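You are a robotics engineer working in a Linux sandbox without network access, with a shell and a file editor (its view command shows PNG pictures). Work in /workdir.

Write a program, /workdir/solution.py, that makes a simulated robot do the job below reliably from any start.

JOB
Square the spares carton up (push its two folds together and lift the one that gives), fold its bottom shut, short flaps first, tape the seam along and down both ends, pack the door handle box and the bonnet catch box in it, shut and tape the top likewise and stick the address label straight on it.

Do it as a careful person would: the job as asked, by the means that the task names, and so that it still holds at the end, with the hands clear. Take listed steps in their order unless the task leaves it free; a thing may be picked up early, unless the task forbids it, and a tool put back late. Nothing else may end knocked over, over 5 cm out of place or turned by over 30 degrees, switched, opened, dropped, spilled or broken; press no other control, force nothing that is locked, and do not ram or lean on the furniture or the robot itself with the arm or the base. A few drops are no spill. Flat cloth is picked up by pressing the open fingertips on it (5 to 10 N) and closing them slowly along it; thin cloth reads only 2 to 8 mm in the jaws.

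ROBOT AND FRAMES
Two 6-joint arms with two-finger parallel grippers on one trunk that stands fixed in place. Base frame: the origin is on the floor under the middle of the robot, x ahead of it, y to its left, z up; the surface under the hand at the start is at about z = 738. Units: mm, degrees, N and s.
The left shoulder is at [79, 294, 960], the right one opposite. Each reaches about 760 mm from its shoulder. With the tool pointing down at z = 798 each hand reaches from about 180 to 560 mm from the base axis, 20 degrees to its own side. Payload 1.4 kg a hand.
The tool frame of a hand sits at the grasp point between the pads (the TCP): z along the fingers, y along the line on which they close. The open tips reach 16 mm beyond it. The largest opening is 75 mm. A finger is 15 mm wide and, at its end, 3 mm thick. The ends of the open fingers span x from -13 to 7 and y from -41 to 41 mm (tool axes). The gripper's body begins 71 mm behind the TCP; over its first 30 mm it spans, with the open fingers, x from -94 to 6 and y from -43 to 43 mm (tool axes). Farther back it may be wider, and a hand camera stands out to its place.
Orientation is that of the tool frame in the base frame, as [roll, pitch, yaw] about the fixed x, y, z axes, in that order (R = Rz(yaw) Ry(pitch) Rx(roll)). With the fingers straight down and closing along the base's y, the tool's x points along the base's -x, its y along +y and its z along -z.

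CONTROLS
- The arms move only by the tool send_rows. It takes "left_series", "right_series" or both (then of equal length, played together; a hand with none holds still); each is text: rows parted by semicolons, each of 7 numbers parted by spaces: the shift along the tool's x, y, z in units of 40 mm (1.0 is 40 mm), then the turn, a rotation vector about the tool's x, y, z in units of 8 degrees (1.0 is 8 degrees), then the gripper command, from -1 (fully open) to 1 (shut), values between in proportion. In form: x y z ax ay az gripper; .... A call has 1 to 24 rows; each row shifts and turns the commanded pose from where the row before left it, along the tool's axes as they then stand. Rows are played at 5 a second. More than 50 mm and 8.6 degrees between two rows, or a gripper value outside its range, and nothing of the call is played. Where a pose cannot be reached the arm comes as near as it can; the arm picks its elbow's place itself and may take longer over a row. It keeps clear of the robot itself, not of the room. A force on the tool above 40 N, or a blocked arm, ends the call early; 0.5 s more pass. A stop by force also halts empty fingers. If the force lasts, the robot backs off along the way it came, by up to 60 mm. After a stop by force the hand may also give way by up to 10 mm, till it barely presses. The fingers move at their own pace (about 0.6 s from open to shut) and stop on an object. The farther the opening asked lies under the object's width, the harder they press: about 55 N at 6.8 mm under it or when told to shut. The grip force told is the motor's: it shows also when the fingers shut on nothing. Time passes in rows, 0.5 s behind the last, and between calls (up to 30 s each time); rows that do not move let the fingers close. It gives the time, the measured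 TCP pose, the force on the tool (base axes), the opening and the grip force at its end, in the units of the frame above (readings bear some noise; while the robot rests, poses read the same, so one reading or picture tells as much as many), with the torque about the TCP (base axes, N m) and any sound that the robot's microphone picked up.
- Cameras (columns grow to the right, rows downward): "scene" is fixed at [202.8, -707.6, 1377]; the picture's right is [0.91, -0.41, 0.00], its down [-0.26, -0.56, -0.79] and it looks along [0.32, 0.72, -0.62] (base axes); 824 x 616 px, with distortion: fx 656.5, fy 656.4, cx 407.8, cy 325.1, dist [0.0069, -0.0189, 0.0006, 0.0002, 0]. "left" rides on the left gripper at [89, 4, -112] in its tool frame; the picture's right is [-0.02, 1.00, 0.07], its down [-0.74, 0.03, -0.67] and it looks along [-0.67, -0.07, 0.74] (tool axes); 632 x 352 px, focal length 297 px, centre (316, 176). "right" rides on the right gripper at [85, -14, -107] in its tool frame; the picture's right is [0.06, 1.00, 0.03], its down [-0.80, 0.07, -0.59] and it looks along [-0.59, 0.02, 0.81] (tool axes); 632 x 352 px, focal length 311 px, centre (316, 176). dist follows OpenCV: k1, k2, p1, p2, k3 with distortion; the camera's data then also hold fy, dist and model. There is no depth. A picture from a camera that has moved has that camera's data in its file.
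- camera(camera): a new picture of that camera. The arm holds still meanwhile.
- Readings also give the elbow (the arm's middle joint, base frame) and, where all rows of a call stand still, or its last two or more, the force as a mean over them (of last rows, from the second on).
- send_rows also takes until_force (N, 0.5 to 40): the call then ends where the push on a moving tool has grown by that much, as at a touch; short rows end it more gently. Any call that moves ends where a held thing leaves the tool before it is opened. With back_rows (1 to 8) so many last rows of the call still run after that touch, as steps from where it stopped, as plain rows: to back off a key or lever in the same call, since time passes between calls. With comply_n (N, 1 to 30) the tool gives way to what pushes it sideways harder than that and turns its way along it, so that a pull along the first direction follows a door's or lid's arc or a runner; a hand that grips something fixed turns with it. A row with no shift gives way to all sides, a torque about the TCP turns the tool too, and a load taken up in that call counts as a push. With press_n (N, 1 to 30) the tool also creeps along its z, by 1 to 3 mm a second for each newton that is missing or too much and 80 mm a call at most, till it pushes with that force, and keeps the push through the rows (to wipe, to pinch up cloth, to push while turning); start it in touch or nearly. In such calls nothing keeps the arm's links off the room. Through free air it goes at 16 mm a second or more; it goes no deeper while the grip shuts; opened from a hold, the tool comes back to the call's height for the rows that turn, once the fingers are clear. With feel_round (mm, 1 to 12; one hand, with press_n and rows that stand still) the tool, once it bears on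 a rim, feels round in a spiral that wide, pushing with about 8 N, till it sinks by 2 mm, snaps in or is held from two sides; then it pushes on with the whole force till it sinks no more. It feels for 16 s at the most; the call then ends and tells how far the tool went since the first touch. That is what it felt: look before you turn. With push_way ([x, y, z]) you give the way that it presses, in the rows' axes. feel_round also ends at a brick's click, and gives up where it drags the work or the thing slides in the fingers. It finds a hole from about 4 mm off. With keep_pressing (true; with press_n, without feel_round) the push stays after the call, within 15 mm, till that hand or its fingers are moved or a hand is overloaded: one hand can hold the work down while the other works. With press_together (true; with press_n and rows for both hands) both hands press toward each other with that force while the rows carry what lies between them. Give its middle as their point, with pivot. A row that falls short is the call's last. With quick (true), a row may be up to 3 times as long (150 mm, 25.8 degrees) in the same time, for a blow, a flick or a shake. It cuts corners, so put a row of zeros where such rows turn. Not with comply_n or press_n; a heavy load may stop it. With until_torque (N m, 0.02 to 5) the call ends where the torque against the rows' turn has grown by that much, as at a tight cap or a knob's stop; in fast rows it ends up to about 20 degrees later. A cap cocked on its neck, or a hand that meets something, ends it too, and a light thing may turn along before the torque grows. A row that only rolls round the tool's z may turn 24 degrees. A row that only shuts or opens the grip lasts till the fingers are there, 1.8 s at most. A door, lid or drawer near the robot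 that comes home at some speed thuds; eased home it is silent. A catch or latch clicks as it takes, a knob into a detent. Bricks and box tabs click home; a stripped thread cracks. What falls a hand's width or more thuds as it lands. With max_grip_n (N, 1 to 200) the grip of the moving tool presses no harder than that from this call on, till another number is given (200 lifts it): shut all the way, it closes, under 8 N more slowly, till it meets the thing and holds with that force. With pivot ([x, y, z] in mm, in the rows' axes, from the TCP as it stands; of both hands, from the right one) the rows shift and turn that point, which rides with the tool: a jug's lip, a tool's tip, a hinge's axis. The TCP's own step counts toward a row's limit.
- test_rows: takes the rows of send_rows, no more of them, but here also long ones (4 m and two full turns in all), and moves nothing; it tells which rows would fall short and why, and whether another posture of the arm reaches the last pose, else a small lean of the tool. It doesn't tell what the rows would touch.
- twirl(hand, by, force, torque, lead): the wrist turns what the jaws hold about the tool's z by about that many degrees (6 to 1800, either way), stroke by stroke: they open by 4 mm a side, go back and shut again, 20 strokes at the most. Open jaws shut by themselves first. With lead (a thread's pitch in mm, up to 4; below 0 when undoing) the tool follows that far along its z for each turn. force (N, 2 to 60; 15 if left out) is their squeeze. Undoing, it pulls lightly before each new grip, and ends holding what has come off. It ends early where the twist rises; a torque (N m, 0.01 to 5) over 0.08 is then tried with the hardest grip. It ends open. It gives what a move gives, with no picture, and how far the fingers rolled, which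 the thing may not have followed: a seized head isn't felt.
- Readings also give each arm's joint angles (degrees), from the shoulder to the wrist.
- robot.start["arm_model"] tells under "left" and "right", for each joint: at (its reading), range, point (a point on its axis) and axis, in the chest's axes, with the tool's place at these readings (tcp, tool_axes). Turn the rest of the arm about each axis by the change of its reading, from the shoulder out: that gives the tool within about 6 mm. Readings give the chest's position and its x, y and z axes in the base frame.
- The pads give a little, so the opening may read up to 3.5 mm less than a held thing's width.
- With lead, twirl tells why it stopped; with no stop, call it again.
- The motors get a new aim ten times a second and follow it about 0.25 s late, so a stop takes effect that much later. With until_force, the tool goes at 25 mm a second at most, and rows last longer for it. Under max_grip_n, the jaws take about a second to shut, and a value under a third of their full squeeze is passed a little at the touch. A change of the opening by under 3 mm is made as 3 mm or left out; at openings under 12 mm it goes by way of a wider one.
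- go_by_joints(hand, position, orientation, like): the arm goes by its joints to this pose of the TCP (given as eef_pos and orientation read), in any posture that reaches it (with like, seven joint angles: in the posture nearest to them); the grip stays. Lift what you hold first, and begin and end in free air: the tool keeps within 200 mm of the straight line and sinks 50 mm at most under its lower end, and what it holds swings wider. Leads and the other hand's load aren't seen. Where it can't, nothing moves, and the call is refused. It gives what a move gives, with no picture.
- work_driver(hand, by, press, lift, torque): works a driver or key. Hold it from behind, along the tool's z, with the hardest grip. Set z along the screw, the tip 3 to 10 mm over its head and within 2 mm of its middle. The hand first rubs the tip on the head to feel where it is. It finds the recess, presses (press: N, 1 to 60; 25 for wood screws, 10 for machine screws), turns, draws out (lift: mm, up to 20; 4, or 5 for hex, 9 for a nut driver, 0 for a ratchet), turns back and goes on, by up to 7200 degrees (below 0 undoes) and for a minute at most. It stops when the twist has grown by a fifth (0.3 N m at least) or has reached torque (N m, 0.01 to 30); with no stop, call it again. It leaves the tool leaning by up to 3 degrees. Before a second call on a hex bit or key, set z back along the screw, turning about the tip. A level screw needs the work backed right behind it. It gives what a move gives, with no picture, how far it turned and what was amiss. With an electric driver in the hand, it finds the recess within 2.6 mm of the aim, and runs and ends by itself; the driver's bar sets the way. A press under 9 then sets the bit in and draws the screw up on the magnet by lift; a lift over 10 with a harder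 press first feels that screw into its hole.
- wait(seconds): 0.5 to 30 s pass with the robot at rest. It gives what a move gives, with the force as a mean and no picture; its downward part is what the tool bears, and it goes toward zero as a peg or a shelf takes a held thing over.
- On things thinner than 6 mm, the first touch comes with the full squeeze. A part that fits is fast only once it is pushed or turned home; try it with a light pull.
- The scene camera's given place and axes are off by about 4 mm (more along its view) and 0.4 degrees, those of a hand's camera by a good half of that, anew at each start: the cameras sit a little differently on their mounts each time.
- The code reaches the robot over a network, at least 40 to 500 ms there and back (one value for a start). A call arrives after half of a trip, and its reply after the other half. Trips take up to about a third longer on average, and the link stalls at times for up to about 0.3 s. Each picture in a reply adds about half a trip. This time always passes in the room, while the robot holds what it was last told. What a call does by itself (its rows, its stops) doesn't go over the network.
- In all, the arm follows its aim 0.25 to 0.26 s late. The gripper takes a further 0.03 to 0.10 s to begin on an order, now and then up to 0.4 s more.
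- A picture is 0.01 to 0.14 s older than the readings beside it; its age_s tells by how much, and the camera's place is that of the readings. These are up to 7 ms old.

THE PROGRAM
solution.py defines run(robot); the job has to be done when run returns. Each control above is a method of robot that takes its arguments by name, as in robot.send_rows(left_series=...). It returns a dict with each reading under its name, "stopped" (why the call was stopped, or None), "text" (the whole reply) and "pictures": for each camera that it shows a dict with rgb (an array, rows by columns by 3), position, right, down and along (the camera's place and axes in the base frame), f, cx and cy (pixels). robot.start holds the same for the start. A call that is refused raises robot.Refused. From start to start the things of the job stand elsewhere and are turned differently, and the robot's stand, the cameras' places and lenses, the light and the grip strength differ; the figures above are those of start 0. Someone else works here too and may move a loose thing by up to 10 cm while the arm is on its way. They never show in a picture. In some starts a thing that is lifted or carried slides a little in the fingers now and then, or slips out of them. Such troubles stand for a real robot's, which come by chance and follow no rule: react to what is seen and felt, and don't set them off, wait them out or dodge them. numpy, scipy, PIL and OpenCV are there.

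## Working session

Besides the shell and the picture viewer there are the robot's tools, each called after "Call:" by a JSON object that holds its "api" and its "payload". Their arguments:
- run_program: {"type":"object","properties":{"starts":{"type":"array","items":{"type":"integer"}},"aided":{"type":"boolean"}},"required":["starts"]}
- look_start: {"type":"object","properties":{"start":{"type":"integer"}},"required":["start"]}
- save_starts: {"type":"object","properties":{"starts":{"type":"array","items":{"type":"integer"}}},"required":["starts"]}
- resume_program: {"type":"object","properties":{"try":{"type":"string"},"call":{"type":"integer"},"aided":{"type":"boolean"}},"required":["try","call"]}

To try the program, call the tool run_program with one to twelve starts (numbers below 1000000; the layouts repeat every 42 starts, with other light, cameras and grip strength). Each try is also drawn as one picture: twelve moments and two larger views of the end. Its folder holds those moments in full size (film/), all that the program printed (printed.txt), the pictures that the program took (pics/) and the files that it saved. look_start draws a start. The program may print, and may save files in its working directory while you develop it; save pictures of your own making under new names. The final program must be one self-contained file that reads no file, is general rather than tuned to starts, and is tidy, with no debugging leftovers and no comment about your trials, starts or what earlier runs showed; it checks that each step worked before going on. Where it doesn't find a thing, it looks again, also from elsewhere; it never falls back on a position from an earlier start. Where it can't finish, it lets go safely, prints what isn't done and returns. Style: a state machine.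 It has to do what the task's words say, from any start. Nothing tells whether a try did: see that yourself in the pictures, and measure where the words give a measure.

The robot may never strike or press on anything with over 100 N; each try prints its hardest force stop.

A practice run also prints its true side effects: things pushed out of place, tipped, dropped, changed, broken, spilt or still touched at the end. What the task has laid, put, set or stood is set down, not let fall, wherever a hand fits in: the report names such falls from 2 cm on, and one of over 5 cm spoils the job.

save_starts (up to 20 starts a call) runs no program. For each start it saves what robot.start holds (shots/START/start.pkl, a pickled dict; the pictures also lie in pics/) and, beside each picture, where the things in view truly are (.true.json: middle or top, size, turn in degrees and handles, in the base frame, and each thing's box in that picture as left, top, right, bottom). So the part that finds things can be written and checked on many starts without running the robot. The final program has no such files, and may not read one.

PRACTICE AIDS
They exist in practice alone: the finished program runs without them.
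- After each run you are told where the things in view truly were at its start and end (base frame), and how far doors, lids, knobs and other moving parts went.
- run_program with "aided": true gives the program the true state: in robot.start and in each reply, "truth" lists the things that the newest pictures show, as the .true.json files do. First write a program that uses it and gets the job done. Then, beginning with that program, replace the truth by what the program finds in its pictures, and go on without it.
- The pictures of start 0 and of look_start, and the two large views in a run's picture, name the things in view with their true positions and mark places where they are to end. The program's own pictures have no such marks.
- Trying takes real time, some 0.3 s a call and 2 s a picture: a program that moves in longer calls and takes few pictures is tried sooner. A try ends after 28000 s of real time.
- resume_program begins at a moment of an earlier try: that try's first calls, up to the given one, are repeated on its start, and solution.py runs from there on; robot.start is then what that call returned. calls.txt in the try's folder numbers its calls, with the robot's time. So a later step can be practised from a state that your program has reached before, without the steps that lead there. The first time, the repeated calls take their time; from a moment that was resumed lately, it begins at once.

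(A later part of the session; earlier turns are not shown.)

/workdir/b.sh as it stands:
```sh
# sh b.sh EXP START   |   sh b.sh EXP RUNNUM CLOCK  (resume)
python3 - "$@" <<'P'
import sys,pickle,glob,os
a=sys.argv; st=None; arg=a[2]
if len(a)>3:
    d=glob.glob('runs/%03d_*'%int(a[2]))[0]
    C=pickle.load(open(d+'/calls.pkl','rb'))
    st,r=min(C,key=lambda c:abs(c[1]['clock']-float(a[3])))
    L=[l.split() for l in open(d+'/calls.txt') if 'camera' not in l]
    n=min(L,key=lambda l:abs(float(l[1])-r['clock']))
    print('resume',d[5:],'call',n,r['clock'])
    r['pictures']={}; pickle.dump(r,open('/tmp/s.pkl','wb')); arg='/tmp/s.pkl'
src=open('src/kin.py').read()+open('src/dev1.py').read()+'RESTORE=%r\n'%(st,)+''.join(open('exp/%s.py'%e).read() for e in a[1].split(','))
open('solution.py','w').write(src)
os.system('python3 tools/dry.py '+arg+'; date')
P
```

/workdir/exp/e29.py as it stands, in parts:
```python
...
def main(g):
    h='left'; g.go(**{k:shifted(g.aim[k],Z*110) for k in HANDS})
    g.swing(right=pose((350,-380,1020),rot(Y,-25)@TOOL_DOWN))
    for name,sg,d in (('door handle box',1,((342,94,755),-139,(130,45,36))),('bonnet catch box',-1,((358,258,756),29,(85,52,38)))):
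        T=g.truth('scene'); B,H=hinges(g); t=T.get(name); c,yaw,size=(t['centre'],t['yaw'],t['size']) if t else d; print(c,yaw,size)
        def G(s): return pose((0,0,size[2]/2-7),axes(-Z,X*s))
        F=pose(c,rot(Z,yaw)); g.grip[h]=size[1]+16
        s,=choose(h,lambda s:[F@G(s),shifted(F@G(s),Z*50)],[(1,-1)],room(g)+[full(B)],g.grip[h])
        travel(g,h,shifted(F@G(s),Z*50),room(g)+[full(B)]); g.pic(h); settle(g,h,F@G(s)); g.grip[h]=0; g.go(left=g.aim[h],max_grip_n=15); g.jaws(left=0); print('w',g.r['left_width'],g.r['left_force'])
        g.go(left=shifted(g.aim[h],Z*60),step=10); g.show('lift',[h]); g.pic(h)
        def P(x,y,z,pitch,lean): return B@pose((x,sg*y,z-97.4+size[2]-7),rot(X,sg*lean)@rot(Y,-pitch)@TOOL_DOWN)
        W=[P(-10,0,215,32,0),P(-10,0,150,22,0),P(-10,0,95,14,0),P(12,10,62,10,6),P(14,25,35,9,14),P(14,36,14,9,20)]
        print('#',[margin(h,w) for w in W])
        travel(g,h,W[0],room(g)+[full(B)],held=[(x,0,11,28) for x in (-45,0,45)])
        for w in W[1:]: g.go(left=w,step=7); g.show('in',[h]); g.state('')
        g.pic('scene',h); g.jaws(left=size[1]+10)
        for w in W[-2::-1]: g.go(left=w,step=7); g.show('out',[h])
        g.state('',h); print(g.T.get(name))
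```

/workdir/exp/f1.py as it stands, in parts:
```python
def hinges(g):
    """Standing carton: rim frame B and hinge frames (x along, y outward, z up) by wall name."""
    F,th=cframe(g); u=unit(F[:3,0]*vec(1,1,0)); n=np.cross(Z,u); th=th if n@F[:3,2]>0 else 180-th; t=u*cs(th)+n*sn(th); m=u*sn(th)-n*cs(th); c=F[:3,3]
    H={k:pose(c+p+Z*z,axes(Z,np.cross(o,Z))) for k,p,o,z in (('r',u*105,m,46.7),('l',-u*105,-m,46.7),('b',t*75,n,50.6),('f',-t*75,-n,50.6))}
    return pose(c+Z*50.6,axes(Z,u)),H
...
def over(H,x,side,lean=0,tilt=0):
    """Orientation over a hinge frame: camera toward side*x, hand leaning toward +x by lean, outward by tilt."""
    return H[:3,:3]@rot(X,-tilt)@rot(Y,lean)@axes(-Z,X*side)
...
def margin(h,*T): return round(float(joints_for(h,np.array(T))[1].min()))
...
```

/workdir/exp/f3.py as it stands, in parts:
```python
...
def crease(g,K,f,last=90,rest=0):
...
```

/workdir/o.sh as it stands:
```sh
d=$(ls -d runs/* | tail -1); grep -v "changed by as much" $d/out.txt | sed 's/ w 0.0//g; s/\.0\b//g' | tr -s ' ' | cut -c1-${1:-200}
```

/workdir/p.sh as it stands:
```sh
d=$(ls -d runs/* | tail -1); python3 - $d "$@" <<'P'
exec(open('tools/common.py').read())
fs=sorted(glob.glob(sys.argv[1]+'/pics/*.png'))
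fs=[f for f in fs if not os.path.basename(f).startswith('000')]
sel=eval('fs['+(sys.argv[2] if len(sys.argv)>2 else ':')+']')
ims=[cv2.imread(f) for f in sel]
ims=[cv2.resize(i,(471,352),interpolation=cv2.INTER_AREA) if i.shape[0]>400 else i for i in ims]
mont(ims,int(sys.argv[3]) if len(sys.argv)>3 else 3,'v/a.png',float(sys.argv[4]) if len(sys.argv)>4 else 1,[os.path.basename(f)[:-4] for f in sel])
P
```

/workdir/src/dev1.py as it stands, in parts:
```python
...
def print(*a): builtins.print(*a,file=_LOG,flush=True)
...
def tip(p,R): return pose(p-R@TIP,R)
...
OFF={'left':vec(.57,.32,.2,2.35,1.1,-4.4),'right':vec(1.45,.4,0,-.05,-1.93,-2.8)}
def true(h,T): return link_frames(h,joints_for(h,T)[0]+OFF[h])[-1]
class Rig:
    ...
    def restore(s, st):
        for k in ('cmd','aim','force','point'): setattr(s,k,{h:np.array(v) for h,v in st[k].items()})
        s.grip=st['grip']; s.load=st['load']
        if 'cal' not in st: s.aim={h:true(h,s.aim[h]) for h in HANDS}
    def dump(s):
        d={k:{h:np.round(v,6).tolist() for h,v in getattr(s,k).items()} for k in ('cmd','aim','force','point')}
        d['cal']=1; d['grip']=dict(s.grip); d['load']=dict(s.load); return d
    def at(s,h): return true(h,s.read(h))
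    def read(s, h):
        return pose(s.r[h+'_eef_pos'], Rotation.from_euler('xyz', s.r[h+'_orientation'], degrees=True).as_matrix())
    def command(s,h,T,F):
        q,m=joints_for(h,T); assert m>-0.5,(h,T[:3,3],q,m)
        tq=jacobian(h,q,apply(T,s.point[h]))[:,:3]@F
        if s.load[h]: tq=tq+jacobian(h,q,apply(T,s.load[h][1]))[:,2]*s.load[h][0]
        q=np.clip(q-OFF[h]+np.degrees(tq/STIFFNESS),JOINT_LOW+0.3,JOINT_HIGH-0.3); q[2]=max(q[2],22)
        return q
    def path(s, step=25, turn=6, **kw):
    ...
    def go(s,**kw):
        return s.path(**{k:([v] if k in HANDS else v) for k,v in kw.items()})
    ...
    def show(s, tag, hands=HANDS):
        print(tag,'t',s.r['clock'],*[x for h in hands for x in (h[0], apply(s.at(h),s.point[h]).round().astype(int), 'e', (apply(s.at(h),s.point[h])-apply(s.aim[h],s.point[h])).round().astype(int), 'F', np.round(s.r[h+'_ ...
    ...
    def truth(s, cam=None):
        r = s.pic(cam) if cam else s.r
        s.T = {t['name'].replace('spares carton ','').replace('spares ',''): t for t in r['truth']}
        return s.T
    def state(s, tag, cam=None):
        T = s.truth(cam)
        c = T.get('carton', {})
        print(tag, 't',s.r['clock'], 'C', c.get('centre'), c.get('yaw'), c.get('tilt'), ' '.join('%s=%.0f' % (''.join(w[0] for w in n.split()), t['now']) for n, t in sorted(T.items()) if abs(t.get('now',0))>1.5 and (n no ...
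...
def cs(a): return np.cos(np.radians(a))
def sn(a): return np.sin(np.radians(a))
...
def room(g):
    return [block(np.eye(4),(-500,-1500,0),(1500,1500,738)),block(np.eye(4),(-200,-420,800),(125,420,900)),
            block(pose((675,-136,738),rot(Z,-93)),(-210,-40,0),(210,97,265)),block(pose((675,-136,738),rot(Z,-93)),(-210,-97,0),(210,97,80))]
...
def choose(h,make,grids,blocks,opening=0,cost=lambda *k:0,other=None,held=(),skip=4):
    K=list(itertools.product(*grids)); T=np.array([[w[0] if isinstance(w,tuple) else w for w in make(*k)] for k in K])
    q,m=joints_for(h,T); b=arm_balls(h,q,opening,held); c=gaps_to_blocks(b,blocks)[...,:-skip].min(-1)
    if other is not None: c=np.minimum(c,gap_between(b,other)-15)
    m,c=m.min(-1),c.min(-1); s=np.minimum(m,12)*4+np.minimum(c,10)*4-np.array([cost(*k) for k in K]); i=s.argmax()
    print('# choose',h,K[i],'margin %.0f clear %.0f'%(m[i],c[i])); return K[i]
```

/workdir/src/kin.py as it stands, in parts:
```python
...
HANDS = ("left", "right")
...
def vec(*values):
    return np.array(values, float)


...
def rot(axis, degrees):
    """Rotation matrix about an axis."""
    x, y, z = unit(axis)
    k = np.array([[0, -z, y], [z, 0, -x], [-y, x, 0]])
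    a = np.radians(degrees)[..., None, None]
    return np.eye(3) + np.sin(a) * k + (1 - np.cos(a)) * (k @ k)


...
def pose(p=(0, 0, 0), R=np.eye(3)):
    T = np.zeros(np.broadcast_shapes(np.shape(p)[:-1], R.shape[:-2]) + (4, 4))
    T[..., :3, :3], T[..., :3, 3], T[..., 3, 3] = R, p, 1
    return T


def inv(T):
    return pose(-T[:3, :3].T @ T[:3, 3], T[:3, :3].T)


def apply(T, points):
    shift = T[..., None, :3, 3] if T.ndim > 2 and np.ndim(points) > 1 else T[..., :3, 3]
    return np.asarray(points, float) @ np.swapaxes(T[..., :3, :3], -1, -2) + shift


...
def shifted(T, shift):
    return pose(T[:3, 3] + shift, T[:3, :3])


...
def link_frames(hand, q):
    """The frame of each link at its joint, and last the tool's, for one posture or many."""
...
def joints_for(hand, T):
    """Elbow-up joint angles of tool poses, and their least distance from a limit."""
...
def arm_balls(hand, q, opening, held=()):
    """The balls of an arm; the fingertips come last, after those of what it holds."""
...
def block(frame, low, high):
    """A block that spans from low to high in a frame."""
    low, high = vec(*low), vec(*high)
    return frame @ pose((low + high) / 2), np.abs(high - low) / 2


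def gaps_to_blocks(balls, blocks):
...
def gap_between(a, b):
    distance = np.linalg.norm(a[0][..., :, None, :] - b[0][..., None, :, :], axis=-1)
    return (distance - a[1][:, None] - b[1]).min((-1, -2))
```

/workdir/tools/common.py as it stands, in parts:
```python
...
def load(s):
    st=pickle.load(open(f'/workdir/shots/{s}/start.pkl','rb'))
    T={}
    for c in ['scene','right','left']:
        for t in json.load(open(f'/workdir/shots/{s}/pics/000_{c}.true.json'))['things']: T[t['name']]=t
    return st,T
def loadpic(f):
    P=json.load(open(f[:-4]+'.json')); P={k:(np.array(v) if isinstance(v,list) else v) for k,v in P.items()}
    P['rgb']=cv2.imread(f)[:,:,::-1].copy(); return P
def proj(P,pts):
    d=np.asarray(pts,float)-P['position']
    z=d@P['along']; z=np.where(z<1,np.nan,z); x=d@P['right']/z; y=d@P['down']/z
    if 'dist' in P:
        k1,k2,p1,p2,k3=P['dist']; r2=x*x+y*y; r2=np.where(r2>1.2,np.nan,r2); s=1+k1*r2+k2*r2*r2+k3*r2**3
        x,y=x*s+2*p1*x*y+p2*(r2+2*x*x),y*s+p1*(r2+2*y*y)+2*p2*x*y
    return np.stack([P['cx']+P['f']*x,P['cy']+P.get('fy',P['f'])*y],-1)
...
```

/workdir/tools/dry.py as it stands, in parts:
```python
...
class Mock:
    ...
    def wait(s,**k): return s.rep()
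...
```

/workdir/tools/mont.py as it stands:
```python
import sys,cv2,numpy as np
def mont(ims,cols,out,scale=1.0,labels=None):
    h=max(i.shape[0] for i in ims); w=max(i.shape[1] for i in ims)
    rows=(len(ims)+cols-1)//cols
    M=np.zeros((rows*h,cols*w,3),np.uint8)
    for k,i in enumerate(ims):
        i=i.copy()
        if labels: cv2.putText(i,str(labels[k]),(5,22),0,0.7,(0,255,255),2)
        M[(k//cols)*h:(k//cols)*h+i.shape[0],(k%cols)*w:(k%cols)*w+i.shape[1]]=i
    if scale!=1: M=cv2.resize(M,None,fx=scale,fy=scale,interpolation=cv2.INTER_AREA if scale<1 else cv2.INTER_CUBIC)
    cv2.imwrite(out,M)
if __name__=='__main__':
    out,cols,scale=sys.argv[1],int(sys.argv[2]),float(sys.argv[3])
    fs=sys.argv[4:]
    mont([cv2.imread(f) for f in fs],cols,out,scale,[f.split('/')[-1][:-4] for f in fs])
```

View /workdir/v/a.png

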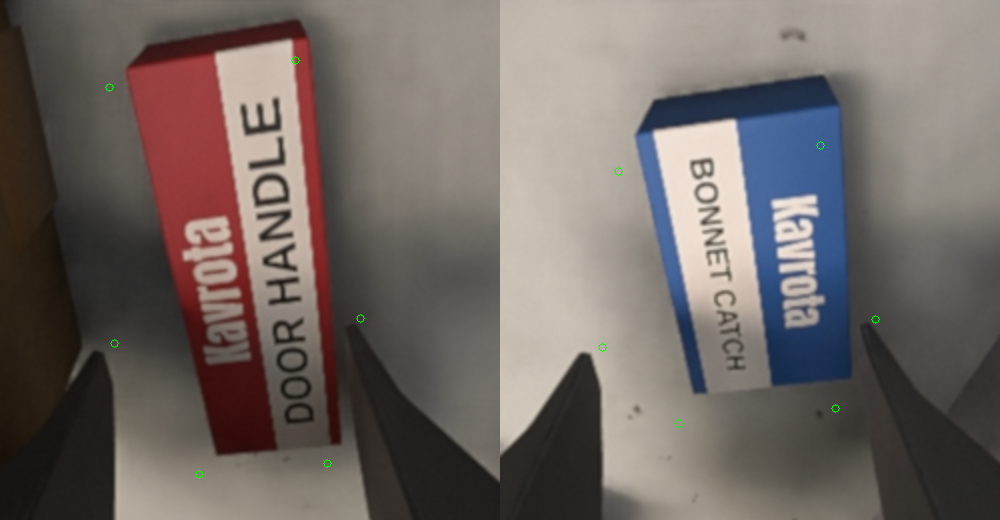

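```bash
cd /workdir && cat > /tmp/q.py <<'E'
exec(open('/workdir/tools/common.py').read())
OFF={'left':vec(.57,.32,.2,2.35,1.1,-4.4),'right':vec(1.45,.4,0,-.05,-1.93,-2.8)}
def tool(r,h='left'): return pose(r[h+'_eef_pos'],Rotation.from_euler('xyz',r[h+'_orientation'],degrees=True).as_matrix())
d='runs/033_start13/'; fs=sorted(glob.glob(d+'pics/*.png'))[3:]; L=pickle.load(open(d+'log.pkl','rb')); ims=[]; names=[]
F=pose((347,103,771.5),rot(Z,-130)); u,v=np.meshgrid(np.arange(-90,90,.75),np.arange(50,-50,-.75))
for f,(h,r,_) in list(zip(fs,L))+[(d+'pics/000_scene.png',('s',None,0))]:
    P=loadpic(f); D=np.eye(4)
    if r: A=tool(r,h); D=A@inv(link_frames(h,joints_for(h,A)[0]+OFF[h])[-1])
    uv=proj(P,apply(D@F,np.stack([u,v,0*u],-1)))
    if np.isnan(uv).any() or uv.min()<0 or uv[...,0].max()>632 or uv[...,1].max()>350: continue
    im=cv2.remap(P['rgb'][:,:,::-1].copy(),*np.moveaxis(uv.astype('f4'),-1,0),cv2.INTER_CUBIC); cv2.rectangle(im,(39,39),(201,95),(0,255,0)); ims.append(im); names.append(h[0]+f[-13:-9])
k=max(1,len(ims)//11); mont(ims[:-1:k][:11]+ims[-1:],6,'v/a.png',1,names[:-1:k][:11]+names[-1:])
st,_=load(13); print(st['arm_model']['left']); print(joints_for('left',tool(st))[0],st['left_joint angles'])
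E
python3 /tmp/q.py
```

```text
{'at': [20.56, 19.9, 0.0, 86.96, 72.94, 89.75, 20.57], 'range': [[-148.0, 173.0], [-88.0, 118.0], [0.0, 0.0], [2.0, 175.0], [-88.0, 88.0], [2.0, 178.0], [-118.0, 118.0]], 'point': [[60.0, 300.0, -40.9], [78.7, 293.0, 0.0], [78.7, 293.0, 0.0], [162.9, 261.4, 248.2], [398.7, 173.0, 234.6], [435.9, 159.0, 160.7], [399.0, 172.7, 125.3]], 'axis': [[0.0, 0.0, -1.0], [0.3511, 0.9363, 0.0], [0.0, 0.0, 0.0], [0.3511, 0.9363, 0.0], [0.3511, 0.9363, 0.0], [0.9363, -0.3511, 0.0034], [-0.0016, 0.0053, 1.0]], 'slides': [False, False, False, False, False, False, False], 'tcp': [355.2, 172.0, -5.8], 'tool_axes': [[-1.0, -0.0002, -0.0016], [-0.0002, 1.0, -0.0053], [0.0016, -0.0053, -1.0]]}
[-20.6  19.9  86.9  72.9  -0.2 -20.6] [20.6, 19.9, 0.0, 87.0, 72.9, 89.7, 20.6]
```

View /workdir/v/a.png

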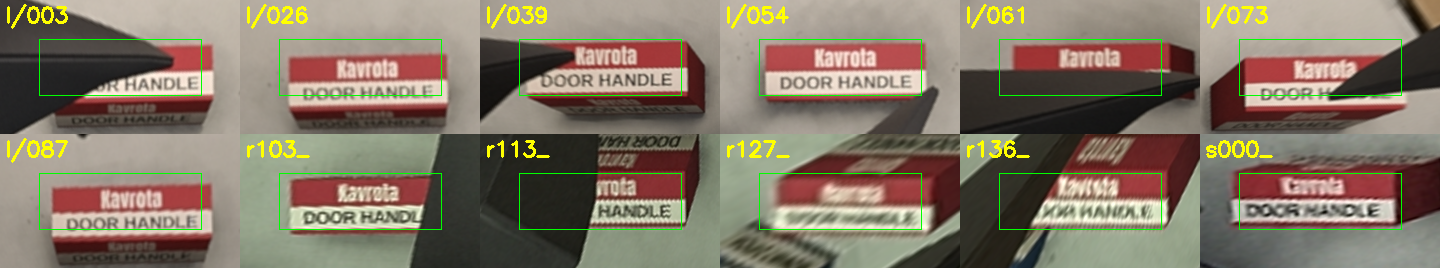

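```bash
cd /workdir
python3 - <<'E'
s=open('src/dev1.py').read()
s=s.replace("def true(h,T): return link_frames(h,joints_for(h,T)[0]+OFF[h])[-1]","SHIFT=vec(10.5,1.7,0)\ndef true(h,T): return shifted(link_frames(h,joints_for(h,T)[0]+OFF[h])[-1],SHIFT)")
s=s.replace("    def command(s,h,T,F):\n","    def command(s,h,T,F):\n        T=shifted(T,-SHIFT)\n").replace("if 'cal' not in st: s.aim={h:true(h,s.aim[h]) for h in HANDS}","if 'cal' not in st: s.aim={h:true(h,s.aim[h]) for h in HANDS}\n        elif st['cal']==1: s.aim={h:shifted(s.aim[h],SHIFT) for h in HANDS}").replace("d['cal']=1","d['cal']=2")
open('src/dev1.py','w').write(s)
E
sed -i 's/g.grip\[h\]=size\[1\]+16/g.grip[h]=size[1]+22/; s/max_grip_n=15/max_grip_n=20/; s/(130,45,36)/(121,42,33)/; s/(85,52,38)/(79,48,35)/' exp/e29.py; sh b.sh f1,f2,f3,e29 38 351
```

```text
dry ok 55 calls
# choose left (1,) margin 44 clear -1
# [39, 35, 31, 12, 13, 18]
# choose left (-1,) margin 46 clear 45
# [39, 35, 31, 8, 7, 9]

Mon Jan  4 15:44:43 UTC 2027
resume 038_start13 call ['202', '351.0', 's', 'send_rows'] 351.0
```

Call:
{"api": "resume_program", "payload": {"try": "038_start13", "call": 202, "aided": true}}

```text
start 13: the program ran to its end; ended at 434 s after 55 calls; force stops 0; side effects: none; picture: runs/040_start13/film.png
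truly, at the start (base frame, mm): spares carton middle [394.0, -155.0, 740.0], turned -100.0 degrees; door handle box middle [347.0, 103.0, 755.0], turned -130.0 degrees; spares carton inside top [350.0, -148.0, 817.0], turned -100.0 degrees; bonnet catch box middle [358.0, 258.0, 756.0], turned 29.0 degrees; address label middle [545.0, 205.0, 814.0], turned -101.0 degrees; spares carton left bottom flap middle [316.0, -111.0, 747.0], turned to 0.0 degrees (shut 90.0, open 0.0); spares carton front bottom flap middle [307.0, -140.0, 740.0], turned to 0.0 degrees (shut 90.0, open 0.0); label feeder middle [571.0, 199.0, 776.0], turned -101.0 degrees; spares carton left wall middle [399.0, -126.0, 747.0], turned to 2.0 degrees (shut 90.0, open 0.0); spares carton back bottom flap middle [281.0, -288.0, 749.0], turned to 0.0 degrees (shut 90.0, open 0.0); spares carton right bottom flap middle [280.0, -318.0, 743.0], turned to -0.0 degrees (shut 90.0, open 0.0); spares carton back wall middle [368.0, -303.0, 749.0], turned to 178.0 degrees (shut 90.0, open 0.0); spares carton left top flap middle [483.0, -140.0, 747.0], turned to 0.0 degrees (shut 90.0, open 0.0); spares carton front top flap middle [482.0, -171.0, 740.0], turned to 0.0 degrees (shut 90.0, open 0.0); spares carton right wall middle [363.0, -333.0, 743.0], turned to 2.0 degrees (shut 90.0, open 0.0); spares carton back top flap middle [456.0, -318.0, 749.0], turned to 0.0 degrees (shut 90.0, open 0.0)
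truly, at the end (base frame, mm): spares carton middle [458.0, -21.0, 791.0], turned -58.0 degrees; door handle box middle [432.0, -62.0, 763.0], turned 125.0 degrees; bonnet catch box middle [363.0, -104.0, 762.0], turned -60.0 degrees; address label middle [545.0, 205.0, 814.0], turned -101.0 degrees; spares carton back top flap middle [331.0, -107.0, 880.0], turned to 0.7 degrees (shut 90.0, open 0.0); spares carton front top flap middle [458.0, -21.0, 880.0], turned to 1.0 degrees (shut 90.0, open 0.0); spares carton left top flap middle [338.0, 28.0, 876.0], turned to -1.4 degrees (shut 90.0, open 0.0); spares carton right top flap middle [451.0, -155.0, 876.0], turned to -0.0 degrees (shut 90.0, open 0.0); spares carton back wall middle [331.0, -107.0, 791.0], turned to 92.6 degrees (shut 90.0, open 0.0); spares carton left wall middle [339.0, 27.0, 791.0], turned to 87.4 degrees (shut 90.0, open 0.0); spares carton right wall middle [450.0, -155.0, 791.0], turned to 87.4 degrees (shut 90.0, open 0.0); spares carton front bottom flap middle [426.0, -41.0, 740.0], turned to 90.2 degrees (shut 90.0, open 0.0); spares carton right bottom flap middle [429.0, -123.0, 744.0], turned to 89.9 degrees (shut 90.0, open 0.0); blue tape gun middle [477.0, -528.0, 767.0], turned 43.0 degrees; leaflet middle [674.0, -136.0, 871.0], turned -93.0 degrees; label feeder middle [571.0, 199.0, 776.0], turned -101.0 degrees
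truly, parts that move: spares carton left bottom flap turns from 90 (shut) to 0 (open) degrees: 0 at the start, 0 to 90 on the way, 89.9 at the end; spares carton front bottom flap turns from 90 (shut) to 0 (open) degrees: 0 at the start, 0 to 90.2 on the way, 90.2 at the end; spares carton left wall turns from 90 (shut) to 0 (open) degrees: 2 at the start, 2 to 87.4 on the way, 87.4 at the end; spares carton back bottom flap turns from 90 (shut) to 0 (open) degrees: 0 at the start, 0 to 90.3 on the way, 90.2 at the end; spares carton right bottom flap turns from 90 (shut) to 0 (open) degrees: -0 at the start, -0 to 90 on the way, 89.9 at the end; spares carton back wall turns from 90 (shut) to 0 (open) degrees: 178 at the start, 92.6 to 178 on the way, 92.6 at the end; spares carton left top flap turns from 90 (shut) to 0 (open) degrees: 0 at the start, -1.4 to 1 on the way, -1.4 at the end; spares carton front top flap turns from 90 (shut) to 0 (open) degrees: 0 at the start, 0 to 1.1 on the way, 1 at the end
```

```bash
cd /workdir && sh o.sh 150 | sed 's/bbf=90 //; s/fbf=90 //; s/lbf=90 //; s/ rbf=90//'; sh p.sh 1: 4 .6
```

```text
[342, 94, 755] -139 [121, 42, 33]
# choose left (1,) margin 44 clear -1
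w 41.1 [-0.9, 0, 1.2]
lift t 370.2 l [341 99 801] e [-2 2 -6] F [ 2 -1 -2]
# [39, 35, 31, 12, 13, 18]
in t 377.8 l [391 -63 901] e [-2 3 -5] F [ 0 -1 -2]
 t 377.8 C [466, -27, 791] -57 90 lw=87
in t 380 l [390 -62 847] e [-1 3 -3] F [ 0 1 -2]
 t 380 C [466, -27, 791] -57 90 lw=87
in t 381.8 l [413 -73 813] e [ 0 1 -4] F [-2 0 -2]
 t 381.8 C [466, -27, 791] -57 90 lw=87
in t 383.4 l [425 -62 787] e [-3 4 -3] F [-2 0 -1]
 t 383.4 C [459, -20, 791] -59 90 lw=87
in t 384.9 l [436 -58 768] e [-2 0 -1] F [ 1 -1 0]
 t 384.9 C [459, -20, 791] -59 90 lw=87
out t 387.6 l [427 -66 787] e [-1 0 -3] F [-1 2 0]
out t 389.2 l [413 -75 813] e [ 0 0 -4] F [-2 2 0]
out t 390.9 l [390 -67 847] e [-1 -2 -3] F [ 3 -2 0]
out t 393.1 l [392 -67 903] e [ 0 -1 -4] F [ 2 -1 0]
out t 395.8 l [393 -68 969] e [ 0 0 -4] F [ 1 -2 1]
 t 395.8 C [459, -20, 791] -59 90 lw=87
{'name': 'door handle box', 'centre': [433, -61, 763], 'size': [121, 42, 33], 'yaw': 125, 'tilt': 0, 'foot_top_z': [746, 779]}
[358, 258, 756] 29 [79, 48, 35]
# choose left (-1,) margin 46 clear 45
w 47.3 [-0.3, -0.4, 0.2]
lift t 408 l [357 260 805] e [-1 1 -6] F [ 0 1 -2]
# [38, 34, 31, 9, 5, 6]
in t 415.2 l [394 -60 905] e [ 0 3 -3] F [ 1 -1 0]
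 t 415.2 C [459, -20, 791] -59 90 lw=87
in t 417.4 l [393 -59 849] e [ 0 2 -3] F [-1 2 -1]
 t 417.4 C [459, -20, 791] -59 90 lw=87
in t 419.2 l [395 -83 817] e [ 1 2 -2] F [-1 0 -1]
 t 419.2 C [459, -20, 791] -59 90 lw=87
in t 420.8 l [382 -94 790] e [ 1 1 -2] F [-2 2 -1]
 t 420.8 C [459, -20, 791] -59 90 lw=87
in t 422.2 l [ 372 -100 772] e [2 1 0] F [0 0 0]
 t 422.2 C [459, -20, 791] -59 90 lw=87
out t 424.9 l [382 -93 787] e [ 1 2 -5] F [ 1 -1 0]
out t 426.4 l [395 -83 814] e [ 0 1 -5] F [ 0 -1 0]
out t 428.2 l [394 -60 850] e [ 1 1 -3] F [ 1 -1 1]
out t 430.4 l [395 -63 906] e [ 0 0 -3] F [ 1 -1 0]
out t 433 l [396 -64 972] e [ 0 0 -3] F [ 2 -2 1]
 t 433 C [458, -21, 791] -58 90 lw=87
{'name': 'bonnet catch box', 'centre': [363, -104, 762], 'size': [79, 48, 35], 'yaw': -60, 'tilt': 4, 'foot_top_z': [742, 783]}
```

View /workdir/v/a.png

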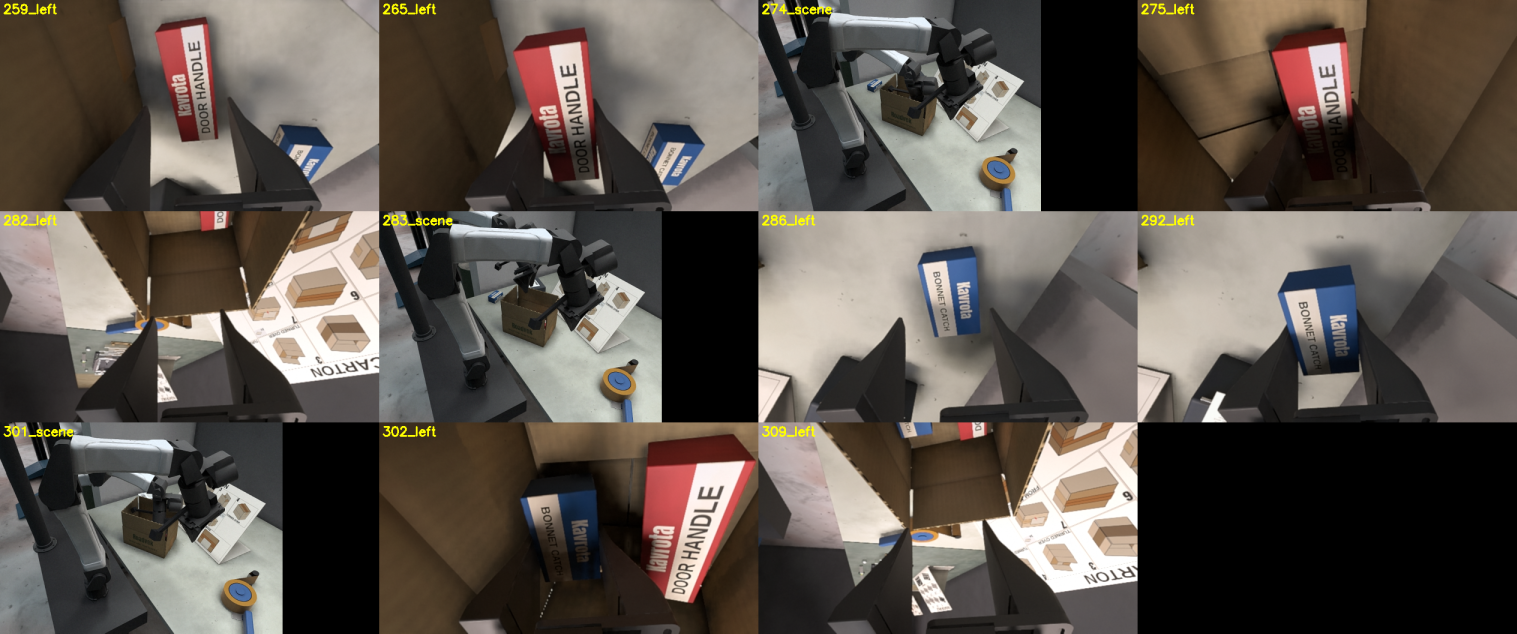

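```bash
cd /workdir
cat > exp/e30.py <<'E'

def main(g):
    g.truth('scene'); K={'left':'l','right':'r'}
    g.go(left=g.aim['left'],max_grip_n=200)
    crease(g,K,5.5)
    B,H=hinges(g)
    def P(h,a,f,k,rho=55):
        F=H[K[h]]; return tip(apply(F,vec(0,-rho*sn(a)+6*cs(a),rho*cs(a)+6*sn(a))),over(F,0,*k,16)),F[:3,:3]@vec(0,-cs(min(a,125)),-sn(min(a,125)))*f
    C={h:choose(h,lambda *k:[P(h,a,0,k) for a in (20,90,145)],[(1,-1),range(-30,31,5)],room(g)+[block(B,(-108,s*75,-104),(108,s*78.4,77)) for s in (1,-1)],cost=lambda s,l:abs(l)*.2,skip=2) for h in HANDS}
    for x in (-30,-20,0,20,30): print('#',x,[[round(gaps_to_blocks(arm_balls(h,joints_for(h,shifted(P(h,145,0,(s,l))[0],H[K[h]][:3,0]*x))[0],0),[block(B,(-108,s*75,-104),(108,s*78.4,77)) for s in (1,-1)]).min()) for l in (-20,-10,0,10,20)] for h,s in (('left',-1),('right',1))])
E
sh b.sh f1,f2,f3,e30 40 433
```

```text
dry ok 26 calls
# stance left (np.float64(36.43651500273097), -1, 20)
# stance right (np.float64(22.01223614889551), 1, 30)
# choose left (1, 15) margin 14 clear -2
# choose right (1, 15) margin 31 clear -2
# -30 [[-2, -14, -4, -6, -22], [-39, -22, -20, -26, -12]]
# -20 [[-6, -4, -11, -16, -32], [-39, -27, -22, -16, -13]]
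# 0 [[-5, -13, -18, -25, -28], [-40, -25, -16, -12, -6]]
# 20 [[-14, -19, -19, -26, -26], [-31, -14, -11, -4, -6]]
# 30 [[-11, -29, -19, -19, -22], [-21, -5, -4, -14, -3]]

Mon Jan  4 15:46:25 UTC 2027
resume 040_start13 call ['255', '433.0', 's', 'send_rows'] 433.0
```

```bash
cd /workdir && cat > exp/e30.py <<'E'

def main(g):
    g.truth('scene'); K={'left':'l','right':'r'}
    g.go(left=g.aim['left'],max_grip_n=200)
    crease(g,K,5.5)
    B,H=hinges(g); S={'left':-1,'right':1}
    def P(h,a,f,rho=52):
        F=H[K[h]]; return tip(apply(F,vec(27*S[h],-rho*sn(a)+6*cs(a),rho*cs(a)+6*sn(a))),over(F,0,S[h],3*S[h],16)),F[:3,:3]@vec(0,-cs(min(a,130)),-sn(min(a,130)))*f
    print('#',[[margin(h,P(h,a,0)[0]) for a in (20,90,145)] for h in HANDS],[gap_between(*[arm_balls(h,joints_for(h,P(h,a,0)[0])[0],0) for h in HANDS]).round() for a in (0,90,135)])
    def both(a,f): return {h:P(h,a,f) for h in HANDS}
    g.go(**{h:shifted(g.aim[h],Z*(B[2,3]+70-g.aim[h][2,3])) for h in HANDS})
    g.go(**both(20,0))
    for hold in (0,0,10,30):
        for a,f in ((50,0),(70,3),(90,5),(115,5),(135,5),(145,6)): g.go(**both(a,f),step=8)
        g.state('max'); g.show('  ')
        if hold: g.r=g.robot.wait(seconds=hold); g.state('held','scene')
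        g.path(**{h:[P(h,a,f) for a,f in ((120,3),(90,0),(50,0))] for h in HANDS},step=10); g.state('rel')
        for t in (3,7,20): g.r=g.robot.wait(seconds=t); g.state('  +%d'%t)
    for t in (30,30): g.r=g.robot.wait(seconds=t); g.state('  +%d'%t)
E
sh b.sh f1,f2,f3,e30 40 433
```

```text
dry ok 74 calls
# stance left (np.float64(36.43651500273097), -1, 20)
# stance right (np.float64(22.01223614889551), 1, 30)
# [[41, 40, 40], [16, 28, 35]] [np.float64(166.0), np.float64(61.0), np.float64(83.0)]

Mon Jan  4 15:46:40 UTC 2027
resume 040_start13 call ['255', '433.0', 's', 'send_rows'] 433.0
```

Call:
{"api": "resume_program", "payload": {"try": "040_start13", "call": 255, "aided": true}}

```text
start 13: the program ran to its end; ended at 739 s after 74 calls; force stops 0; side effects: none; picture: runs/041_start13/film.png
truly, at the start (base frame, mm): spares carton middle [394.0, -155.0, 740.0], turned -100.0 degrees; door handle box middle [347.0, 103.0, 755.0], turned -130.0 degrees; spares carton inside top [350.0, -148.0, 817.0], turned -100.0 degrees; bonnet catch box middle [358.0, 258.0, 756.0], turned 29.0 degrees; address label middle [545.0, 205.0, 814.0], turned -101.0 degrees; spares carton left bottom flap middle [316.0, -111.0, 747.0], turned to 0.0 degrees (shut 90.0, open 0.0); spares carton front bottom flap middle [307.0, -140.0, 740.0], turned to 0.0 degrees (shut 90.0, open 0.0); label feeder middle [571.0, 199.0, 776.0], turned -101.0 degrees; spares carton left wall middle [399.0, -126.0, 747.0], turned to 2.0 degrees (shut 90.0, open 0.0); spares carton back bottom flap middle [281.0, -288.0, 749.0], turned to 0.0 degrees (shut 90.0, open 0.0); spares carton right bottom flap middle [280.0, -318.0, 743.0], turned to -0.0 degrees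 (shut 90.0, open 0.0); spares carton back wall middle [368.0, -303.0, 749.0], turned to 178.0 degrees (shut 90.0, open 0.0); spares carton left top flap middle [483.0, -140.0, 747.0], turned to 0.0 degrees (shut 90.0, open 0.0); spares carton front top flap middle [482.0, -171.0, 740.0], turned to 0.0 degrees (shut 90.0, open 0.0); spares carton right wall middle [363.0, -333.0, 743.0], turned to 2.0 degrees (shut 90.0, open 0.0); spares carton back top flap middle [456.0, -318.0, 749.0], turned to 0.0 degrees (shut 90.0, open 0.0)
truly, at the end (base frame, mm): spares carton middle [488.0, -56.0, 791.0], turned -60.0 degrees; door handle box middle [462.0, -96.0, 762.0], turned 124.0 degrees; address label middle [545.0, 205.0, 814.0], turned -101.0 degrees; spares carton left top flap middle [391.0, -37.0, 838.0], turned to 89.8 degrees (shut 90.0, open 0.0); spares carton right top flap middle [456.0, -158.0, 842.0], turned to 84.0 degrees (shut 90.0, open 0.0); spares carton back top flap middle [359.0, -138.0, 880.0], turned to 0.5 degrees (shut 90.0, open 0.0); spares carton left wall middle [370.0, -5.0, 791.0], turned to 87.5 degrees (shut 90.0, open 0.0); spares carton back wall middle [359.0, -139.0, 791.0], turned to 92.5 degrees (shut 90.0, open 0.0); spares carton right wall middle [477.0, -190.0, 791.0], turned to 87.5 degrees (shut 90.0, open 0.0); spares carton front top flap middle [488.0, -57.0, 880.0], turned to 0.6 degrees (shut 90.0, open 0.0); spares carton left bottom flap middle [391.0, -37.0, 744.0], turned to 89.7 degrees (shut 90.0, open 0.0); spares carton right bottom flap middle [456.0, -158.0, 744.0], turned to 89.7 degrees (shut 90.0, open 0.0); spares carton back bottom flap middle [392.0, -120.0, 740.0], turned to 90.0 degrees (shut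 90.0, open 0.0); leaflet middle [674.0, -136.0, 871.0], turned -93.0 degrees; label feeder middle [571.0, 199.0, 776.0], turned -101.0 degrees; blue tape gun middle [477.0, -528.0, 767.0], turned 43.0 degrees
truly, parts that move: spares carton left bottom flap turns from 90 (shut) to 0 (open) degrees: 0 at the start, 0 to 90 on the way, 89.7 at the end; spares carton front bottom flap turns from 90 (shut) to 0 (open) degrees: 0 at the start, 0 to 0 on the way, 0 at the end; spares carton left wall turns from 90 (shut) to 0 (open) degrees: 2 at the start, 2 to 87.5 on the way, 87.5 at the end; spares carton back bottom flap turns from 90 (shut) to 0 (open) degrees: 0 at the start, 0 to 90.3 on the way, 90 at the end; spares carton right bottom flap turns from 90 (shut) to 0 (open) degrees: -0 at the start, -0 to 90 on the way, 89.7 at the end; spares carton back wall turns from 90 (shut) to 0 (open) degrees: 178 at the start, 92.5 to 178 on the way, 92.5 at the end; spares carton left top flap turns from 90 (shut) to 0 (open) degrees: 0 at the start, -1.5 to 151 on the way, 89.8 at the end; spares carton front top flap turns from 90 (shut) to 0 (open) degrees: 0 at the start, 0 to 1.6 on the way, 0.6 at the end
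```

```bash
cd /workdir && sh o.sh 150 | sed 's/.bf=90 *//g' | grep -v "^ t .* l \["
```

```text
# stance left (np.float64(35.63114465241813), -1, 20)
# stance right (np.float64(21.257896255480006), 1, 30)
-7 t 443 C [457, -21, 791] -58 90 lw=87 
9 t 444.3 C [458, -22, 791] -58 90 ltf=15 lw=87 
22 t 445.5 C [458, -22, 791] -58 90 ltf=26 lw=87 
35 t 446.7 C [465, -27, 791] -60 90 ftf=2 ltf=29 lw=87 
46 t 447.9 C [470, -33, 791] -60 90 ftf=2 ltf=30 lw=87 
53 t 449.1 C [478, -41, 791] -61 90 ftf=2 ltf=30 lw=88 
57 t 450.3 C [484, -47, 791] -61 90 ftf=2 ltf=30 lw=88 
rel t 453.3 C [484, -47, 791] -61 90 ltf=14 lw=88 
-7 t 456.1 C [484, -48, 791] -61 90 ltf=14 lw=88 
9 t 457.3 C [484, -48, 791] -61 90 ltf=14 lw=88 rtf=14
22 t 458.5 C [484, -48, 791] -61 90 ltf=14 lw=88 rtf=26
35 t 459.6 C [484, -48, 791] -61 90 ltf=14 lw=88 rtf=44
46 t 460.9 C [484, -48, 791] -61 90 ltf=14 lw=88 rtf=59
53 t 462.1 C [484, -48, 791] -61 90 ltf=14 lw=88 rtf=74
57 t 463.3 C [484, -48, 791] -61 90 ltf=14 lw=88 rtf=97
rel t 466.5 C [484, -48, 791] -61 90 ltf=14 lw=88 rtf=49
# [[43, 43, 44], [14, 27, 33]] [np.float64(167), np.float64(63), np.float64(83)]
max t 477.4 C [489, -57, 791] -60 90 ltf=149 lw=88 rtf=135
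rel t 480 C [489, -57, 791] -60 90 ltf=82 lw=88 rtf=70
 +3 t 483.6 C [489, -57, 791] -60 90 ltf=82 lw=88 rtf=70
 +7 t 491.2 C [489, -57, 791] -60 90 ltf=82 lw=88 rtf=70
 +20 t 511.8 C [489, -57, 791] -60 90 ltf=82 lw=88 rtf=70
max t 518.5 C [489, -57, 791] -60 90 ltf=149 lw=88 rtf=136
rel t 521.1 C [489, -57, 791] -60 90 ltf=86 lw=88 rtf=74
 +3 t 524.7 C [489, -57, 791] -60 90 ltf=86 lw=88 rtf=74
 +7 t 532.3 C [489, -57, 791] -60 90 ltf=86 lw=88 rtf=74
 +20 t 552.9 C [489, -57, 791] -60 90 ltf=86 lw=88 rtf=74
max t 559.6 C [489, -57, 791] -60 90 ltf=149 lw=88 rtf=137
held t 570.2 C [489, -57, 791] -60 90 ltf=149 lw=88 rtf=137
rel t 573 C [489, -57, 791] -60 90 ltf=89 lw=88 rtf=83
 +3 t 576.6 C [489, -57, 791] -60 90 ltf=89 lw=88 rtf=83
 +7 t 584.2 C [489, -57, 791] -60 90 ltf=89 lw=88 rtf=83
 +20 t 604.8 C [489, -57, 791] -60 90 ltf=89 lw=88 rtf=83
max t 611.6 C [489, -57, 791] -60 90 ltf=149 lw=88 rtf=139
held t 642.2 C [489, -57, 791] -60 90 ltf=149 lw=88 rtf=139
rel t 645 C [488, -56, 791] -60 90 ltf=90 lw=88 rtf=84
 +3 t 648.6 C [488, -56, 791] -60 90 ltf=90 lw=88 rtf=84
 +7 t 656.2 C [488, -56, 791] -60 90 ltf=90 lw=88 rtf=84
 +20 t 676.8 C [488, -56, 791] -60 90 ltf=90 lw=88 rtf=84
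 +30 t 707.4 C [488, -56, 791] -60 90 ltf=90 lw=88 rtf=84
 +30 t 738 C [488, -56, 791] -60 90 ltf=90 lw=88 rtf=84
```

```bash
cd /workdir && sh o.sh 150 | sed 's/.bf=90 *//g' | sed -n 3,32p; python3 - <<'E'
import pickle
C=pickle.load(open('/workdir/runs/041_start13/calls.pkl','rb'))
for st,r in C:
    if 443<r['clock']<451 or 468<r['clock']<478: print(r['clock'],[(t['name'][14:19],t['now']) for t in sorted(r['truth'],key=lambda t:t['name']) if 'top flap' in t['name'] or 'left wall' in t['name']])
E
```

```text
-7 t 443 C [457, -21, 791] -58 90 lw=87 
 t 443 l [334 31 889] e [0 0 0] F [0 0 1] r [ 452 -161 821] e [-1 -1 -2] F [ 1 -1 -1]
9 t 444.3 C [458, -22, 791] -58 90 ltf=15 lw=87 
 t 444.3 l [345 19 888] e [ 2 2 -1] F [-3 4 2] r [ 451 -160 821] e [-2 0 -1] F [ 2 -5 -1]
22 t 445.5 C [458, -22, 791] -58 90 ltf=26 lw=87 
 t 445.5 l [350 10 885] e [ 0 4 -3] F [-3 4 3] r [ 451 -160 821] e [-2 -1 -1] F [ 2 -3 -1]
35 t 446.7 C [465, -27, 791] -60 90 ftf=2 ltf=29 lw=87 
 t 446.7 l [359 6 882] e [ 1 11 0] F [-5 8 8] r [ 454 -164 821] e [ 1 -5 -1] F [ 3 -5 1]
46 t 447.9 C [470, -33, 791] -60 90 ftf=2 ltf=30 lw=87 
 t 447.9 l [364 0 881] e [ 0 14 9] F [-6 10 13] r [ 459 -170 821] e [ 6 -10 -2] F [ 3 -4 2]
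53 t 449.1 C [478, -41, 791] -61 90 ftf=2 ltf=30 lw=88 
 t 449.1 l [373 -8 880] e [ 5 12 21] F [-7 13 18] r [ 467 -177 820] e [ 14 -17 -3] F [ 2 -4 -2]
57 t 450.3 C [484, -47, 791] -61 90 ftf=2 ltf=30 lw=88 
 t 450.3 l [378 -13 876] e [ 8 9 32] F [-9 14 24] r [ 473 -183 820] e [ 20 -23 -3] F [ 2 -5 2]
rel t 453.3 C [484, -47, 791] -61 90 ltf=14 lw=88 
-7 t 456.1 C [484, -48, 791] -61 90 ltf=14 lw=88 
 t 456.1 l [364 10 823] e [1 0 0] F [0 0 0] r [ 472 -186 888] e [-2 -1 -2] F [1 0 0]
9 t 457.3 C [484, -48, 791] -61 90 ltf=14 lw=88 rtf=14
 t 457.3 l [366 10 824] e [2 0 1] F [-2 4 -1] r [ 463 -174 887] e [-2 -2 -2] F [ 4 -5 0]
22 t 458.5 C [484, -48, 791] -61 90 ltf=14 lw=88 rtf=26
 t 458.5 l [366 10 824] e [2 0 1] F [-2 4 0] r [ 458 -165 884] e [-1 -5 -4] F [ 3 -4 3]
35 t 459.6 C [484, -48, 791] -61 90 ltf=14 lw=88 rtf=44
 t 459.6 l [366 10 824] e [2 0 1] F [-2 3 1] r [ 451 -155 875] e [ 0 -6 -8] F [ 2 -5 2]
46 t 460.9 C [484, -48, 791] -61 90 ltf=14 lw=88 rtf=59
 t 460.9 l [365 10 823] e [2 0 1] F [-2 2 1] r [ 447 -148 865] e [ 1 -7 -7] F [ 3 -3 2]
53 t 462.1 C [484, -48, 791] -61 90 ltf=14 lw=88 rtf=74
 t 462.1 l [365 10 823] e [1 0 1] F [-2 1 1] r [ 444 -143 853] e [ 2 -9 -6] F [ 1 -3 4]
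57 t 463.3 C [484, -48, 791] -61 90 ltf=14 lw=88 rtf=97
 t 463.3 l [364 11 822] e [ 1 1 -1] F [-1 1 1] r [ 442 -142 834] e [ 2 -11 -11] F [ 1 -1 2]
rel t 466.5 C [484, -48, 791] -61 90 ltf=14 lw=88 rtf=49
444.3 [('back ', 0.7), ('front', 1.0), ('left ', 15.0), ('left ', 87.4), ('right', -0.0)]
445.5 [('back ', 0.7), ('front', 1.1), ('left ', 26.1), ('left ', 87.4), ('right', -0.0)]
446.7 [('back ', 0.7), ('front', 1.6), ('left ', 29.0), ('left ', 87.4), ('right', -0.0)]
447.9 [('back ', 0.7), ('front', 1.6), ('left ', 29.5), ('left ', 87.4), ('right', -0.0)]
449.1 [('back ', 0.7), ('front', 1.6), ('left ', 30.0), ('left ', 87.5), ('right', -0.0)]
450.3 [('back ', 0.7), ('front', 1.6), ('left ', 30.4), ('left ', 87.5), ('right', -0.0)]
469.9 [('back ', 0.6), ('front', 1.5), ('left ', 16.2), ('left ', 87.5), ('right', 48.6)]
471.3 [('back ', 0.6), ('front', 1.5), ('left ', 26.4), ('left ', 87.5), ('right', 53.6)]
472.6 [('back ', 0.6), ('front', 1.1), ('left ', 45.5), ('left ', 87.5), ('right', 70.3)]
473.8 [('back ', 0.6), ('front', 0.6), ('left ', 78.8), ('left ', 87.5), ('right', 87.1)]
475.0 [('back ', 0.6), ('front', 0.6), ('left ', 120.4), ('left ', 87.5), ('right', 106.6)]
476.2 [('back ', 0.6), ('front', 0.6), ('left ', 148.5), ('left ', 87.5), ('right', 124.1)]
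477.4 [('back ', 0.6), ('front', 0.6), ('left ', 148.6), ('left ', 87.5), ('right', 135.3)]
```

```bash
cd /workdir
cat > exp/e31.py <<'E'

def main(g):
    g.truth('scene')
    g.go(**{h:shifted(g.aim[h],Z*50) for h in HANDS})
    crease(g,{'left':'b','right':'f'},7.5,90,10)
E
sh b.sh f1,f2,f3,e31 41 552.9
```

```text
# stance left (np.float64(-46.99618064469837), 1, -15)
# stance right (np.float64(20.548669719554482), 1, 0)

[('main', 437, "crease(g,{'left':'b','right':'f'},7.5,90,10)"), ('crease', 425, 'for h in HANDS: travel(g,h,P(h,-35,30)[0],room(g)+'), ('travel', 331, "o=balls(g,HANDS[h=='left']); a=joints_for(h,g.aim[")] AssertionError(('left', array([ -23.7,   77.3,   13.8,   97.6,  -36.8, -145.5]), np.float64(-33.80558250541878)))
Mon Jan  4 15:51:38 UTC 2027
resume 041_start13 call ['303', '553.7', 's', 'send_rows'] 553.7
```

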